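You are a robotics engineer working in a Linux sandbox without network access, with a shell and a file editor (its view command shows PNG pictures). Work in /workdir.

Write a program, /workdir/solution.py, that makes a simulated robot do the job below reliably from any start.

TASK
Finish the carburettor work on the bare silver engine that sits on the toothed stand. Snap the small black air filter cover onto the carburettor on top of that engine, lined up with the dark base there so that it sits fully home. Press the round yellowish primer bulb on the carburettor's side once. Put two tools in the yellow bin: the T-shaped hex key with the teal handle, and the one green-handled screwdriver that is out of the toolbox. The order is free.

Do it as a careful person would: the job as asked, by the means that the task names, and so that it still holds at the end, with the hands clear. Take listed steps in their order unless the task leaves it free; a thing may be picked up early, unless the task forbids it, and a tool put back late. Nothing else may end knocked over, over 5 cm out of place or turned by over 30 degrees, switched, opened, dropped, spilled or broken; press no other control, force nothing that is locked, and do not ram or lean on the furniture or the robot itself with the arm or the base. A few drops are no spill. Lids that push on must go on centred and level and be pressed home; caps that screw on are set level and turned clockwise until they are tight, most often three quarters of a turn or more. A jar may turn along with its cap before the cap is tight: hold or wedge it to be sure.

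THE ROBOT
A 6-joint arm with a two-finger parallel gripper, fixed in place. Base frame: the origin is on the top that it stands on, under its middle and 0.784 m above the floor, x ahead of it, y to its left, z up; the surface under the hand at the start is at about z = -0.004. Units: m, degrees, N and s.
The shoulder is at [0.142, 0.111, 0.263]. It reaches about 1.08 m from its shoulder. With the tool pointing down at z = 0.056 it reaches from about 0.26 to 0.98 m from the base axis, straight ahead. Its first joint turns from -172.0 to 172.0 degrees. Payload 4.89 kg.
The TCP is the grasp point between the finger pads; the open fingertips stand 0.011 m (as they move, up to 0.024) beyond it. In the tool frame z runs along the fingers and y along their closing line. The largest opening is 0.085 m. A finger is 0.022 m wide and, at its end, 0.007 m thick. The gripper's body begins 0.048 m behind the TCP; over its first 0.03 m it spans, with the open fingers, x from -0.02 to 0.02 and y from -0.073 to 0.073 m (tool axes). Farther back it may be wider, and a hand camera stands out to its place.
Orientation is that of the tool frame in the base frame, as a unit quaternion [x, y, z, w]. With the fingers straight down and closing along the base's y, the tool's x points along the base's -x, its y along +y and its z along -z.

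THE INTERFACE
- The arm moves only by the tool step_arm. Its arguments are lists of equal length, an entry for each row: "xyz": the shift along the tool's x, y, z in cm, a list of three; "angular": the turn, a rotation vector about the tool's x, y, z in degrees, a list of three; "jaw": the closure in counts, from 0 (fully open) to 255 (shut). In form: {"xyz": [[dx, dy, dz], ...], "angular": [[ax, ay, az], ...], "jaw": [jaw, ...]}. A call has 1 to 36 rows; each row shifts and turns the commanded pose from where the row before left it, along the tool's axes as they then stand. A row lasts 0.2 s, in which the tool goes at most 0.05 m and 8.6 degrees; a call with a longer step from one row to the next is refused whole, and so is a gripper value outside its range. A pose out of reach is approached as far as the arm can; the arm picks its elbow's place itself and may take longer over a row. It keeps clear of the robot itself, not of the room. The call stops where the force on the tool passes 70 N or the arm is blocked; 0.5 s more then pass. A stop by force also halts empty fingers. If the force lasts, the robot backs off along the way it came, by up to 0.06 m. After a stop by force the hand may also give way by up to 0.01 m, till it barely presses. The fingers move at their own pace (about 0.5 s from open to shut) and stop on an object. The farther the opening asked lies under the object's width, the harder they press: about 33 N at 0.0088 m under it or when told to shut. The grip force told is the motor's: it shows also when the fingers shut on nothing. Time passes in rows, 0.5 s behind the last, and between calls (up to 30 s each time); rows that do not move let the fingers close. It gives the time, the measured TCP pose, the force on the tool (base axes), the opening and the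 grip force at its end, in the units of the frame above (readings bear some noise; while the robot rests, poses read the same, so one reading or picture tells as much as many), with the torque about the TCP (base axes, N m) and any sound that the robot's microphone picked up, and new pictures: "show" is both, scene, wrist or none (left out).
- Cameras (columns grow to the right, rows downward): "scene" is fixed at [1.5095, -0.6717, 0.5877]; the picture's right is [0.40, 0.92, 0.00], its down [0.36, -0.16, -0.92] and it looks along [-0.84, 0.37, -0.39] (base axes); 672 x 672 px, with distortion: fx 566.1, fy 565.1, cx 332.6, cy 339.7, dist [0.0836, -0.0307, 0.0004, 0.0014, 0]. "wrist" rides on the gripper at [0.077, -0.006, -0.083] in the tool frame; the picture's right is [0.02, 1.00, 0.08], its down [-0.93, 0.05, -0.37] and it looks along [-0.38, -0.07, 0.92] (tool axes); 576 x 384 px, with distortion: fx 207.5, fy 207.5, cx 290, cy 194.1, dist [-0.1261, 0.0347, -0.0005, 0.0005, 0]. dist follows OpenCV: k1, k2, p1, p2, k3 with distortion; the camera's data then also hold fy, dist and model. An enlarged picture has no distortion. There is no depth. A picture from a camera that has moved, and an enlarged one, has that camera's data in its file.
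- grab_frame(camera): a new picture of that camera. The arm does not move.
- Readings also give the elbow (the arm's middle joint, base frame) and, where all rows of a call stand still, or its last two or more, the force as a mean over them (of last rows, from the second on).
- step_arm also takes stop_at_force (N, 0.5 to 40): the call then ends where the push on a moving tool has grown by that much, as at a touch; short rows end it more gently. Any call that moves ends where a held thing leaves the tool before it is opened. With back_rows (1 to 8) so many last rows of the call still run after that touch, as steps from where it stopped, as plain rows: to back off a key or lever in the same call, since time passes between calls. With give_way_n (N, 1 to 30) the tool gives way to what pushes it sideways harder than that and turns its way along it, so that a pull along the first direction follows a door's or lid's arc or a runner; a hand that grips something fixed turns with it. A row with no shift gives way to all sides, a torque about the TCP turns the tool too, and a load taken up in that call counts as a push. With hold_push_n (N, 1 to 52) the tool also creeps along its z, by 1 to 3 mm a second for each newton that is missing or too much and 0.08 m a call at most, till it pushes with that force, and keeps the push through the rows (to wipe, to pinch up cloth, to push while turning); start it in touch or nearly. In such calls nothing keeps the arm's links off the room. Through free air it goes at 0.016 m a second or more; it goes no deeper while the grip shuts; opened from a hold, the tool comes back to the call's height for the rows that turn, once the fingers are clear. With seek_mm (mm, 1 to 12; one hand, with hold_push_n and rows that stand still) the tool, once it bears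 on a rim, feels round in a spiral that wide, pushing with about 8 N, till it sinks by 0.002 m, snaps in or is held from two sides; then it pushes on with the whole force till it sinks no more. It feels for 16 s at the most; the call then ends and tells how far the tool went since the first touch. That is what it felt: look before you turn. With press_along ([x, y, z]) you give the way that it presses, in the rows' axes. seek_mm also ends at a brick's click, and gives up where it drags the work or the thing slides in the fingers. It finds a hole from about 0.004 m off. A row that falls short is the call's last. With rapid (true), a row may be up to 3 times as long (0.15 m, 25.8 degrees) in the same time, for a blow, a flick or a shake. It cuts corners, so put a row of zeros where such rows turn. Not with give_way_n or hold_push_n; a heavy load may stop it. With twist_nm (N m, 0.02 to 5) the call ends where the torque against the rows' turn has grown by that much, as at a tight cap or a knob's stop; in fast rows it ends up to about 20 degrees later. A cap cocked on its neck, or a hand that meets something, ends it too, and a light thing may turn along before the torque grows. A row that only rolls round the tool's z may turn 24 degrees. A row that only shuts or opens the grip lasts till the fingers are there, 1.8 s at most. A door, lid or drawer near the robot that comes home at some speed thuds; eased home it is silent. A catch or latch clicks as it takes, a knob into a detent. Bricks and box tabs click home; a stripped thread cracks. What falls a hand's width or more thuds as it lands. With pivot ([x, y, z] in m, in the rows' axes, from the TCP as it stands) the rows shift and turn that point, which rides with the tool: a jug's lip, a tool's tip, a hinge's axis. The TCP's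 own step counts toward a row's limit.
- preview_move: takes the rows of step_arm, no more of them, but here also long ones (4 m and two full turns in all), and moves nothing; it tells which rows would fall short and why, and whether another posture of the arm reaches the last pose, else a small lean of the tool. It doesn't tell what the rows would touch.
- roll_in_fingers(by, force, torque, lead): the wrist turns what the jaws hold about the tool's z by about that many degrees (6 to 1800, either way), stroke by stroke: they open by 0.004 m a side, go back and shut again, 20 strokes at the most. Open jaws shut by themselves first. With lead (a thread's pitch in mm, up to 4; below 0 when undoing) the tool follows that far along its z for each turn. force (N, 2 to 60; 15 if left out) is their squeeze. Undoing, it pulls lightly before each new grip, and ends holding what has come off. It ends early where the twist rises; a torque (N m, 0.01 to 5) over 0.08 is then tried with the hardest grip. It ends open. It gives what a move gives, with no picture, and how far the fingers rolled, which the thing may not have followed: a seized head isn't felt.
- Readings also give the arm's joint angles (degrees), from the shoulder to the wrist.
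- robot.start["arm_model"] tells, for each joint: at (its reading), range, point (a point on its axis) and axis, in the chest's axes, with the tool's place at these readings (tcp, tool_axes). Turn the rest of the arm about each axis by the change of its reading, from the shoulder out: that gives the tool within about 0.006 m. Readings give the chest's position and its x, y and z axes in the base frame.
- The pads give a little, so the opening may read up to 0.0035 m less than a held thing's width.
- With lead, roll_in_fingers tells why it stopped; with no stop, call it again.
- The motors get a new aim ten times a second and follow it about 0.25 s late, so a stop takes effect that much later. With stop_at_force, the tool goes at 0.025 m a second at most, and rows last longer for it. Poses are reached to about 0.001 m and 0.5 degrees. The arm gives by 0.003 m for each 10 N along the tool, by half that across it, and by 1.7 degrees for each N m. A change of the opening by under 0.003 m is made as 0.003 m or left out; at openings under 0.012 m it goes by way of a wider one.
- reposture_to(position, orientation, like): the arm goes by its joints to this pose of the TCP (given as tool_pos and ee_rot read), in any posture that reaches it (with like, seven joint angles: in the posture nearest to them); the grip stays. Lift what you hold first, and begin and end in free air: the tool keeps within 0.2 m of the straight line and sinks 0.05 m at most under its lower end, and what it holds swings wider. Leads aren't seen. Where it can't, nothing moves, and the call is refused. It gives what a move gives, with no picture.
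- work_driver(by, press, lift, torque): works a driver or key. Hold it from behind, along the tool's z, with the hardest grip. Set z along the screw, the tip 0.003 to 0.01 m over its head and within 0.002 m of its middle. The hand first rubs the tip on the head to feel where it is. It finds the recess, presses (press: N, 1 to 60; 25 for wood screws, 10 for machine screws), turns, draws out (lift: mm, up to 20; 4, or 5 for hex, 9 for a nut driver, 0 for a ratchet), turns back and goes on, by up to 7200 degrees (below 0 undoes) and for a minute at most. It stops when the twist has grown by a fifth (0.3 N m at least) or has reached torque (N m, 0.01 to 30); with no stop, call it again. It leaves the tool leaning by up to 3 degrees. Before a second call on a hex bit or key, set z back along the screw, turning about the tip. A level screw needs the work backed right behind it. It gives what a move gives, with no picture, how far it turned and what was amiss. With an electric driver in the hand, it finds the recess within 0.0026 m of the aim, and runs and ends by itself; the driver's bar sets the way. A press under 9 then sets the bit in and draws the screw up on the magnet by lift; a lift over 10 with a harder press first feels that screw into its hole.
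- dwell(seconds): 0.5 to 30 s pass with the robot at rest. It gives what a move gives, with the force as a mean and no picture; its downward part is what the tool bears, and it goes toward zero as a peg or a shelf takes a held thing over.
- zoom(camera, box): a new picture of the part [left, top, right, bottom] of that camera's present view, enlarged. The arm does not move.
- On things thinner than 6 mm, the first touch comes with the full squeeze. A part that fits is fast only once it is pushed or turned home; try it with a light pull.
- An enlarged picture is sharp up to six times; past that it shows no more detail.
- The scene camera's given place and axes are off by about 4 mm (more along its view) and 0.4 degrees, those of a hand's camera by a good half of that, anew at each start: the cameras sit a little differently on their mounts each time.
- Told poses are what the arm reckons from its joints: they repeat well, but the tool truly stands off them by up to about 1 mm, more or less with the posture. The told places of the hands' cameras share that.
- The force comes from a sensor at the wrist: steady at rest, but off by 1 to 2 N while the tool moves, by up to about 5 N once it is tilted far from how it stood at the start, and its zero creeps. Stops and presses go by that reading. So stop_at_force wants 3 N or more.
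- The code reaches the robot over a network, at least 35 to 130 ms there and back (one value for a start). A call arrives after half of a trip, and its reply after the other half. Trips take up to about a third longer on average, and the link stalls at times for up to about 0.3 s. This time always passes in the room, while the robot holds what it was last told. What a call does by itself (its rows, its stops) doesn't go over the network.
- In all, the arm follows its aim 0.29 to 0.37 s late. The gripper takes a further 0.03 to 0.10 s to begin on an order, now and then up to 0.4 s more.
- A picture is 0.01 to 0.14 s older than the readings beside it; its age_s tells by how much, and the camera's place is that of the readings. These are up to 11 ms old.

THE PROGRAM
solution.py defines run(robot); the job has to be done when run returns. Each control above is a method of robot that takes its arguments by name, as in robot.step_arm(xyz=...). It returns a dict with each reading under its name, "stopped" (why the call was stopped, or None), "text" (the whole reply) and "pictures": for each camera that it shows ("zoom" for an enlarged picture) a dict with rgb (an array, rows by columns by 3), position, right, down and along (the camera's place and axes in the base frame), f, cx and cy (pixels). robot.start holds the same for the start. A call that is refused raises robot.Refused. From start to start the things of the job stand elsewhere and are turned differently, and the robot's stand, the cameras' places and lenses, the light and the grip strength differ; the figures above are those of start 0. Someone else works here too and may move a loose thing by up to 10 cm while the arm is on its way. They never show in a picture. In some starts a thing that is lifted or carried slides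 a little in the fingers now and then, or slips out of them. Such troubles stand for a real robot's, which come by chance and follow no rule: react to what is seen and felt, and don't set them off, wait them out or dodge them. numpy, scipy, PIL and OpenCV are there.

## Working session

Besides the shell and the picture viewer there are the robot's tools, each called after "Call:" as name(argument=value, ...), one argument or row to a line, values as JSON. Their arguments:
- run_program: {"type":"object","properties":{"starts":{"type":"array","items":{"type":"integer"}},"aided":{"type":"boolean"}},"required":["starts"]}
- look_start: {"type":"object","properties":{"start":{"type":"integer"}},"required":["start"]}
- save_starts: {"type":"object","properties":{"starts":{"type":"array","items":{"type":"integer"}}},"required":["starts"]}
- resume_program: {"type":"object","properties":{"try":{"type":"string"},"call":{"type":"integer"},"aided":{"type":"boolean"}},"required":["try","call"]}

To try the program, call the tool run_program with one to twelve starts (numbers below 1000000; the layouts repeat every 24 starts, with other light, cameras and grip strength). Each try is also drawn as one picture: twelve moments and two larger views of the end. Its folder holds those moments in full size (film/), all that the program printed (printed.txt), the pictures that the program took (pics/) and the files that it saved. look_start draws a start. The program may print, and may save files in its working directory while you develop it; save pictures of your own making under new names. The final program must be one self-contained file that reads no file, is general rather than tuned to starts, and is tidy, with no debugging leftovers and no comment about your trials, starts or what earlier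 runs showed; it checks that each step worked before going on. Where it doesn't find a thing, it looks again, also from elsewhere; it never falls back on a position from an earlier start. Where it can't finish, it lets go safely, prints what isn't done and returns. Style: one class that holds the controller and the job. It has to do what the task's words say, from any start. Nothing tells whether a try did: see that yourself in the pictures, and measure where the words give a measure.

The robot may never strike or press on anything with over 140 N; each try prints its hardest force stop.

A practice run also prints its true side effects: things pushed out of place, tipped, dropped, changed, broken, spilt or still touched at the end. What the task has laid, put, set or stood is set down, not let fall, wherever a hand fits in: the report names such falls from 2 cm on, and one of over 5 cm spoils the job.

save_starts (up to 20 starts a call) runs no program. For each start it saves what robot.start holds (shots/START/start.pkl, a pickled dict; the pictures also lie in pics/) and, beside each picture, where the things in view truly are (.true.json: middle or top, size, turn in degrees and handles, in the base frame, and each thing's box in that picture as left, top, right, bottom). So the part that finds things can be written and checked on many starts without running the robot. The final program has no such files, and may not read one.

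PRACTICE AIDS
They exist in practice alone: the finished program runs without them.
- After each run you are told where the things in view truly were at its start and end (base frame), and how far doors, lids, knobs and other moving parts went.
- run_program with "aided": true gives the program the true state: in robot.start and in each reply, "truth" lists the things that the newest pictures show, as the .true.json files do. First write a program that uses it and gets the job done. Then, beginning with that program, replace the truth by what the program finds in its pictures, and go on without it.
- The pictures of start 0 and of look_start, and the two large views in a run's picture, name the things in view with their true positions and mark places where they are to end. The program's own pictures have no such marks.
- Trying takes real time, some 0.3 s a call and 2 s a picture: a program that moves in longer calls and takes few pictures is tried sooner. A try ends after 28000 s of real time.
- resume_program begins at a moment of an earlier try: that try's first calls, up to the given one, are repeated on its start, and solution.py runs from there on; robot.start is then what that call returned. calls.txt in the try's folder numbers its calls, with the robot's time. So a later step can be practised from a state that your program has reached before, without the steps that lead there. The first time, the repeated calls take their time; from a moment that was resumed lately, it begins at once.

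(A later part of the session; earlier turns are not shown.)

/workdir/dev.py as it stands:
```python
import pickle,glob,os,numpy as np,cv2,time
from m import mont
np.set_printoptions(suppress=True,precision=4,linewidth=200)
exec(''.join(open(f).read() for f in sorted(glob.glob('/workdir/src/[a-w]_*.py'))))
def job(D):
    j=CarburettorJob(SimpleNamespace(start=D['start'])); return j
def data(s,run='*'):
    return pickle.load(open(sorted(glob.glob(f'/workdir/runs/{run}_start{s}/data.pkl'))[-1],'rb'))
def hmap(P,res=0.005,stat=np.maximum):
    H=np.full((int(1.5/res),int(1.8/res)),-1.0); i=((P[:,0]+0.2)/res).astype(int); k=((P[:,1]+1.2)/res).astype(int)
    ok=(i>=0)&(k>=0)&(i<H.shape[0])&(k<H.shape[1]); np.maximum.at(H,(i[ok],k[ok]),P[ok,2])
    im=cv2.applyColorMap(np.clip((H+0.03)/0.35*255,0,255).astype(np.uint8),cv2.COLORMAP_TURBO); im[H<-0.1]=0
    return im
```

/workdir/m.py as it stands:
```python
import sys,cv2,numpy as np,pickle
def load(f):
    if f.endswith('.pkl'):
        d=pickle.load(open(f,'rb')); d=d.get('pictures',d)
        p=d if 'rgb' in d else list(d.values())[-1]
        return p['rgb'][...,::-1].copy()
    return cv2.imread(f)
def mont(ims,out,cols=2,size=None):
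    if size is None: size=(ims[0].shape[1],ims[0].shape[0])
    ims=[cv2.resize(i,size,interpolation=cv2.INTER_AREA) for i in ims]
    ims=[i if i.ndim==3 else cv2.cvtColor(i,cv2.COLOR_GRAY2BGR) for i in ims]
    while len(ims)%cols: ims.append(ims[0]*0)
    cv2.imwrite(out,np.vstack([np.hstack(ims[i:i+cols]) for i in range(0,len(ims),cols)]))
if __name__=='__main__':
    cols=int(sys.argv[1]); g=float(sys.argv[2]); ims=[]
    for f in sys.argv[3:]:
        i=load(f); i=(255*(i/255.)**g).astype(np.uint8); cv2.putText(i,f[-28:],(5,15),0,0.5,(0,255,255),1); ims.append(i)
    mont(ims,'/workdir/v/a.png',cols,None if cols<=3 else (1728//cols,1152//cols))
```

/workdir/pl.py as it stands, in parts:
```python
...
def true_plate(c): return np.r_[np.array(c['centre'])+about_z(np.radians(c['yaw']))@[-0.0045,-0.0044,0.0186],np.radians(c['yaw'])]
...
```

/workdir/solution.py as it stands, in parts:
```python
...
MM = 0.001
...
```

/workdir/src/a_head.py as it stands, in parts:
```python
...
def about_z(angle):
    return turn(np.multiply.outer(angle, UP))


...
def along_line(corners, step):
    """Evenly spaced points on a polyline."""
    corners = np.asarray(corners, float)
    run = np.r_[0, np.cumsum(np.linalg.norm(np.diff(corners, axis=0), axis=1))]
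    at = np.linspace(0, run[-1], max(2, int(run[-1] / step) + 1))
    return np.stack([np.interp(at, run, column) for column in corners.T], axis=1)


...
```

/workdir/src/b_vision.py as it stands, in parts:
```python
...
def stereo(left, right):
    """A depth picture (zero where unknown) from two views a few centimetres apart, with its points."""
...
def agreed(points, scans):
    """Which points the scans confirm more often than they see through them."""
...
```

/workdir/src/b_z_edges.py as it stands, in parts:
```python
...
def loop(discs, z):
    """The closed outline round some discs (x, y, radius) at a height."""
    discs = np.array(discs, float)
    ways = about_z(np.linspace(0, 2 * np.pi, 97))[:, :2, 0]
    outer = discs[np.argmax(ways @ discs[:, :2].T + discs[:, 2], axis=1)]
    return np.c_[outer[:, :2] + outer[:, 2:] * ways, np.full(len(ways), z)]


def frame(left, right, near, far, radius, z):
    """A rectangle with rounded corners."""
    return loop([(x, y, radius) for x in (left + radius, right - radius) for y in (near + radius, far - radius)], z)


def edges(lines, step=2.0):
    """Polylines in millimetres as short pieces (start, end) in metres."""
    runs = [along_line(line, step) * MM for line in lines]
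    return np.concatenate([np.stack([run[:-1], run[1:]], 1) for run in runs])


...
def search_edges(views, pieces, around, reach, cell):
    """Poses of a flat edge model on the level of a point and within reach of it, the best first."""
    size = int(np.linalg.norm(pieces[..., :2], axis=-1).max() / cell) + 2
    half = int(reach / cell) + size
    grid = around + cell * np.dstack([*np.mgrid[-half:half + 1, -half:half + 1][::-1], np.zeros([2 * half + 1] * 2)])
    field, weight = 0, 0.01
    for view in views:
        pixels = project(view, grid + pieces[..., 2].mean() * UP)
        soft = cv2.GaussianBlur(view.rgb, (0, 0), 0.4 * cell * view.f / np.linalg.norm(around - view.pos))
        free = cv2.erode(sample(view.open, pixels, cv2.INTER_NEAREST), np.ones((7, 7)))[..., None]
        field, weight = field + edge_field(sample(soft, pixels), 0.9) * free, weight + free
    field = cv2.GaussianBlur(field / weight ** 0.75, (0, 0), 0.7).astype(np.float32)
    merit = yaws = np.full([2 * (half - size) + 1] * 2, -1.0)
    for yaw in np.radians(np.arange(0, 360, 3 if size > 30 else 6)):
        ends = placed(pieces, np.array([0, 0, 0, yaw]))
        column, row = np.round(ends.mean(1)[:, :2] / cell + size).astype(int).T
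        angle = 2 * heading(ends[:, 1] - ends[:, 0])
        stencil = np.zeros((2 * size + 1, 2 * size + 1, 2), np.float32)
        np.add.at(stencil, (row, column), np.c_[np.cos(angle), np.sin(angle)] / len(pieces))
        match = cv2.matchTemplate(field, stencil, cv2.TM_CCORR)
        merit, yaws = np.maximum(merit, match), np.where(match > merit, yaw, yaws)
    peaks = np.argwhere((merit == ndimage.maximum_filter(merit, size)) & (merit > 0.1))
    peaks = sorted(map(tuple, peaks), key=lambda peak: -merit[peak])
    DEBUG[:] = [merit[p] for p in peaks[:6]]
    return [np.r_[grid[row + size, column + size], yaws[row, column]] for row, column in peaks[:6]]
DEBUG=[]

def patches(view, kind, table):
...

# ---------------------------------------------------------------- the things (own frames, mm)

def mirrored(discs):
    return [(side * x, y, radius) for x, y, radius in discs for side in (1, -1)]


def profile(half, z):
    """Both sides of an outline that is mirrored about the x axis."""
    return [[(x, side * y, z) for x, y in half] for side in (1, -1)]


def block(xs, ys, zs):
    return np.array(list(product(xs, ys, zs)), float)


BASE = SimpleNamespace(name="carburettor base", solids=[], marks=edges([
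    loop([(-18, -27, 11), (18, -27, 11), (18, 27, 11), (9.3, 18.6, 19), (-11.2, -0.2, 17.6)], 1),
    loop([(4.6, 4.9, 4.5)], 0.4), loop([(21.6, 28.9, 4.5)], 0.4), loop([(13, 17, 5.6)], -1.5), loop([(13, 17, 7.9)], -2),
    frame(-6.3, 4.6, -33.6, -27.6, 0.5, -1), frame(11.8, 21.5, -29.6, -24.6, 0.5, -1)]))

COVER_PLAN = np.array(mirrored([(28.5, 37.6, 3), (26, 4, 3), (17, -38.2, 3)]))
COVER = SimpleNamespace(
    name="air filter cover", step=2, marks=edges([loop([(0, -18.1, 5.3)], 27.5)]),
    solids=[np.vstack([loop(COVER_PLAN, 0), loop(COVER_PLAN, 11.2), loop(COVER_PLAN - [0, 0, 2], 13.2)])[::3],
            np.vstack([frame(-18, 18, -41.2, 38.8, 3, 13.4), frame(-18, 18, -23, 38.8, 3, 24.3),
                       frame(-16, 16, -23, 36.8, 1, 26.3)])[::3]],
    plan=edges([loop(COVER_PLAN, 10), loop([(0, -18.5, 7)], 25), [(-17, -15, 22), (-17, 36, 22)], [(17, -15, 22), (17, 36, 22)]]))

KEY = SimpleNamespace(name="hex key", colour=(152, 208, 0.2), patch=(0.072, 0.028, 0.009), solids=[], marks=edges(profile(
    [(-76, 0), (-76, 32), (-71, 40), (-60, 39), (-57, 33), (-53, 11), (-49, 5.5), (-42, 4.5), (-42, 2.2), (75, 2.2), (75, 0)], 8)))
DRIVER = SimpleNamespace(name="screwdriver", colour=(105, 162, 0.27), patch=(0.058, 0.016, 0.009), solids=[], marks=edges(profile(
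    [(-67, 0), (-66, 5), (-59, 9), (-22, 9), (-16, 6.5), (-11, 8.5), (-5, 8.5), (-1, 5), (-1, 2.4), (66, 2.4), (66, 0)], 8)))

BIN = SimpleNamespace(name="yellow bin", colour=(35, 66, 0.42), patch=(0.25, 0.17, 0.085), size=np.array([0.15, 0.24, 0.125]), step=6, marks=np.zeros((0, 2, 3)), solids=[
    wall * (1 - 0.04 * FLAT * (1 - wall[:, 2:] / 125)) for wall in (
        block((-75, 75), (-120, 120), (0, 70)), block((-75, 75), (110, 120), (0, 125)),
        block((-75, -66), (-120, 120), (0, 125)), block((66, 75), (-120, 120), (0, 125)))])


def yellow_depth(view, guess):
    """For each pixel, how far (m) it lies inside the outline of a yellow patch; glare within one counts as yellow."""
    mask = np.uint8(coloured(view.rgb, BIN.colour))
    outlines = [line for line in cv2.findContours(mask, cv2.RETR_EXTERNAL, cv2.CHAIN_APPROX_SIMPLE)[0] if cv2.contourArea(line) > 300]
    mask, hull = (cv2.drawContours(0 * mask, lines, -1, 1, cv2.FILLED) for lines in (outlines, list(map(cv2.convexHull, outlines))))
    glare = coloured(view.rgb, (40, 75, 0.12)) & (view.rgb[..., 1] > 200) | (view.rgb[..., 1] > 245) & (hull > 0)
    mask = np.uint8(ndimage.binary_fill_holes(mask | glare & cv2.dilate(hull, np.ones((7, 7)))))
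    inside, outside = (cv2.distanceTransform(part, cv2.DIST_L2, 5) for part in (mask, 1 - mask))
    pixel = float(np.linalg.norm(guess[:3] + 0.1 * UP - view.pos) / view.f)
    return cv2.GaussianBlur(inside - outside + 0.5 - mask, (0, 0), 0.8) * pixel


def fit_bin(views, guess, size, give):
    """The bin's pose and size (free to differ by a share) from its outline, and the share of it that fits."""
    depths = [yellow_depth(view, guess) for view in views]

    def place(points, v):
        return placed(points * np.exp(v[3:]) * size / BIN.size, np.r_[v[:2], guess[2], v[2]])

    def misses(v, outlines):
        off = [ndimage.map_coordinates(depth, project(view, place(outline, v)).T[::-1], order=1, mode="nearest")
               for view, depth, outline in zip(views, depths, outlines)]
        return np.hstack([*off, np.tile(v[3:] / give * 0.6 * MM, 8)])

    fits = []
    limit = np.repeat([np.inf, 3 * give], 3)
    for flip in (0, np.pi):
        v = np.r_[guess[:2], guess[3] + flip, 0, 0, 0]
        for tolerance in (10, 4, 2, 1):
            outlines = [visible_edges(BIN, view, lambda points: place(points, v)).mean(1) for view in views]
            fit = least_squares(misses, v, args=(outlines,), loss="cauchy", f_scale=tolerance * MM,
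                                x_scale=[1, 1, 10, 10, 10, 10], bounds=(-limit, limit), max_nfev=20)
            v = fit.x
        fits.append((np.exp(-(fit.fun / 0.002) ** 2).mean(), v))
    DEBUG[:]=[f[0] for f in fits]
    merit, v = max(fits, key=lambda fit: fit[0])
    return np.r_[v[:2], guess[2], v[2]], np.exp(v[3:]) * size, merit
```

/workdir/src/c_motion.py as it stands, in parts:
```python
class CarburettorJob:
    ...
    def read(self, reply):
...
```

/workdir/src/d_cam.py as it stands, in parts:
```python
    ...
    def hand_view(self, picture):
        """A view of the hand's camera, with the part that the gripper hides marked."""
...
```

```bash
cd /workdir && python - <<'E'
s=open('src/b_z_edges.py').read()
a=s.index("# ---------------------------------------------------------------- the things"); b=s.index("def yellow_depth")
things='''# ---------------------------------------------------------------- the things
# Each in its own frame, in millimetres. marks and solids are what a camera sees of it, balls the room that it
# takes; a grip is x, y, the tool's heading in degrees, the width between the fingers and a cost.

def profile(half, z):
    """Both sides of an outline that is mirrored about the x axis."""
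    return edges([[(x, side * y, z) for x, y in half] for side in (1, -1)])


def block(*values):
    """All combinations of the values, one in each row."""
    return np.stack(np.meshgrid(*values, indexing="ij"), -1).reshape(-1, len(values)).astype(float)


BASE = SimpleNamespace(name="carburettor", solids=[], marks=edges([
    loop([(-18, -27, 11), (18, -27, 11), (18, 27, 11), (9.3, 18.6, 19), (-11.2, -0.2, 17.6)], 1),
    loop([(4.6, 4.9, 4.5)], 0.4), loop([(21.6, 28.9, 4.5)], 0.4), loop([(13, 17, 5.6)], -1.5), loop([(13, 17, 7.9)], -2),
    frame(-6.3, 4.6, -33.6, -27.6, 0.5, -1), frame(11.8, 21.5, -29.6, -24.6, 0.5, -1)]))
ENGINE = MM * np.vstack([
    block(np.linspace(-30, 30, 7), np.linspace(-39, 39, 9), (2, -20)),
    along_line([(-18, 73, -47), (-70, 62, -48), (-120, 38, -60), (-147, 8, -85), (-140, -21, -122)], 8),
    *[along_line(loop([(14, 5, 90)], z), 15) for z in range(-150, -280, -25)]])
BULB_TIP = np.array([49.8, 16.8, -22]) * MM
BULB_STROKE = 6 * MM

COVER_PLAN = np.array([(side * x, y, 3) for x, y in [(28.5, 37.6), (26, 4), (17, -38.2)] for side in (1, -1)])
COVER = SimpleNamespace(
    name="air filter cover", marks=edges([loop([(0, -18.1, 5.3)], 27.5)]), step=2,
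    solids=[np.vstack([loop(COVER_PLAN, 0), loop(COVER_PLAN, 11.2), loop(COVER_PLAN - [0, 0, 2], 13.2)])[::3],
            np.vstack([frame(-18, 18, -41.2, 38.8, 3, 13.4), frame(-18, 18, -23, 38.8, 3, 24.3),
                       frame(-16, 16, -23, 36.8, 1, 26.3)])[::3]],
    plan=edges([loop(COVER_PLAN, 10), loop([(0, -18.5, 7)], 25), *[[(x, -15, 22), (x, 36, 22)] for x in (-17, 17)]]),
    balls=np.array([(side * x, y, 12, 12) for x, y in [(21, 31), (19, 16), (17, 1), (13, -15), (10, -31)] for side in (1, -1)]),
    grips=[(0, -8, 90, 57, 0), (0, -16, 90, 54, 0.3)])

KEY = SimpleNamespace(
    name="hex key", colour=(152, 208, 0.2), patch=(0.072, 0.028, 0.009), solids=[],
    marks=profile([(-76, 0), (-76, 32), (-71, 40), (-60, 39), (-57, 33), (-53, 11), (-49, 5.5), (-42, 4.5), (-42, 2.2),
                   (75, 2.2), (75, 0)], 8),
    handle=block((-70, -62), range(-30, 31, 5), [9]),
    balls=np.vstack([block((-68, -63), range(-32, 33, 16), [9], [9]), block(range(-48, 73, 12), [0], [8], [5])]),
    grips=[(-28, 0, 0, 4, 0), (-66, 22, 90, 20, 0.6), (-66, -22, 90, 20, 0.6), (20, 0, 0, 4, 0.7), (58, 0, 0, 4, 1.1)])

DRIVER = SimpleNamespace(
    name="screwdriver", colour=(105, 162, 0.27), patch=(0.058, 0.016, 0.009), solids=[],
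    marks=profile([(-67, 0), (-66, 5), (-59, 9), (-22, 9), (-16, 6.5), (-11, 8.5), (-5, 8.5), (-1, 5), (-1, 2.4),
                   (66, 2.4), (66, 0)], 8),
    handle=block(range(-58, -5, 4), (-4, 4), [8]),
    balls=np.vstack([block(range(-58, -7, 10), [0], [9], [9]), block(range(4, 65, 12), [0], [8], [4])]),
    grips=[(-35, 0, 0, 17, 0), (20, 0, 0, 4, 0.7), (45, 0, 0, 4, 1.1)])

BIN = SimpleNamespace(
    name="yellow bin", colour=(35, 66, 0.42), patch=(0.25, 0.17, 0.085), size=np.array([0.15, 0.24, 0.125]), floor=3 * MM,
    marks=np.zeros((0, 2, 3)), step=6,
    solids=[wall * (1 - 0.04 * FLAT * (1 - wall[:, 2:] / 125)) for wall in (
        block((-75, 75), (-120, 120), (0, 70)), block((-75, 75), (110, 120), (0, 125)),
        block((-75, -66), (-120, 120), (0, 125)), block((66, 75), (-120, 120), (0, 125)))],
    walls=np.vstack([block((-72, 72), np.linspace(-117, 117, 36), np.linspace(8, 124, 18)),
                     block(np.linspace(-72, 72, 22), [117], np.linspace(8, 124, 18)),
                     block(np.linspace(-72, 72, 22), [-115], np.linspace(8, 70, 10)),
                     block((-65, 65), [-117], np.linspace(70, 124, 9)), block(np.linspace(-66, 66, 20), [107], [108])]))


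'''
s=s[:a]+things+s[b:]
s=s.replace("    DEBUG[:] = [merit[p] for p in peaks[:6]]\n","").replace("DEBUG=[]\n","\n").replace("    DEBUG[:]=[f[0] for f in fits]\n","")
s=s.replace("def fit_bin(views, guess, size, give):","def fit_bin(views, guess, size, give, flips):").replace("for flip in (0, np.pi):","for flip in flips:")
open('src/b_z_edges.py','w').write(s)
E
cat > t.py <<'E'
from dev import *
from pl import true_plate
MT=pickle.load(open('mounts.pkl','rb')); A=[]
for s in MT:
    D=data(s); j=job(D); j.mount=MT[s]
    sc=[stereo(j.hand_view(a),j.hand_view(b)) for a,b in D['survey']]
    B=true_plate(D['truth']['carburettor']); P=np.vstack([c.points for c in sc]); P=P[(np.linalg.norm((P-B[:3])[:,:2],axis=1)<0.2)&(P[:,2]>0.045)]
    A.append((P[agreed(P,sc)>=2]-B[:3])@about_z(B[3]))
A=np.vstack(A); ims=[]
for a,b,o in ((0,1,300),(0,2,100),(1,2,100)):
    im=np.zeros((600,600,3),np.uint8)
    col=cv2.applyColorMap(np.clip((A[:,2]+0.29)/0.3*255,0,255).astype(np.uint8),cv2.COLORMAP_TURBO)[:,0]
    i=np.argsort(A[:,2]); im[np.clip(o-A[i,b]*1500,0,599).astype(int),np.clip(300+A[i,a]*1500,0,599).astype(int)]=col[i]
    for p in ENGINE: cv2.circle(im,(int(300+p[a]*1500),int(o-p[b]*1500)),2,(255,255,255),-1)
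    ims.append(im)
mont(ims,'v/a.png',3)
E
python t.py
```

```text
(no output)
```

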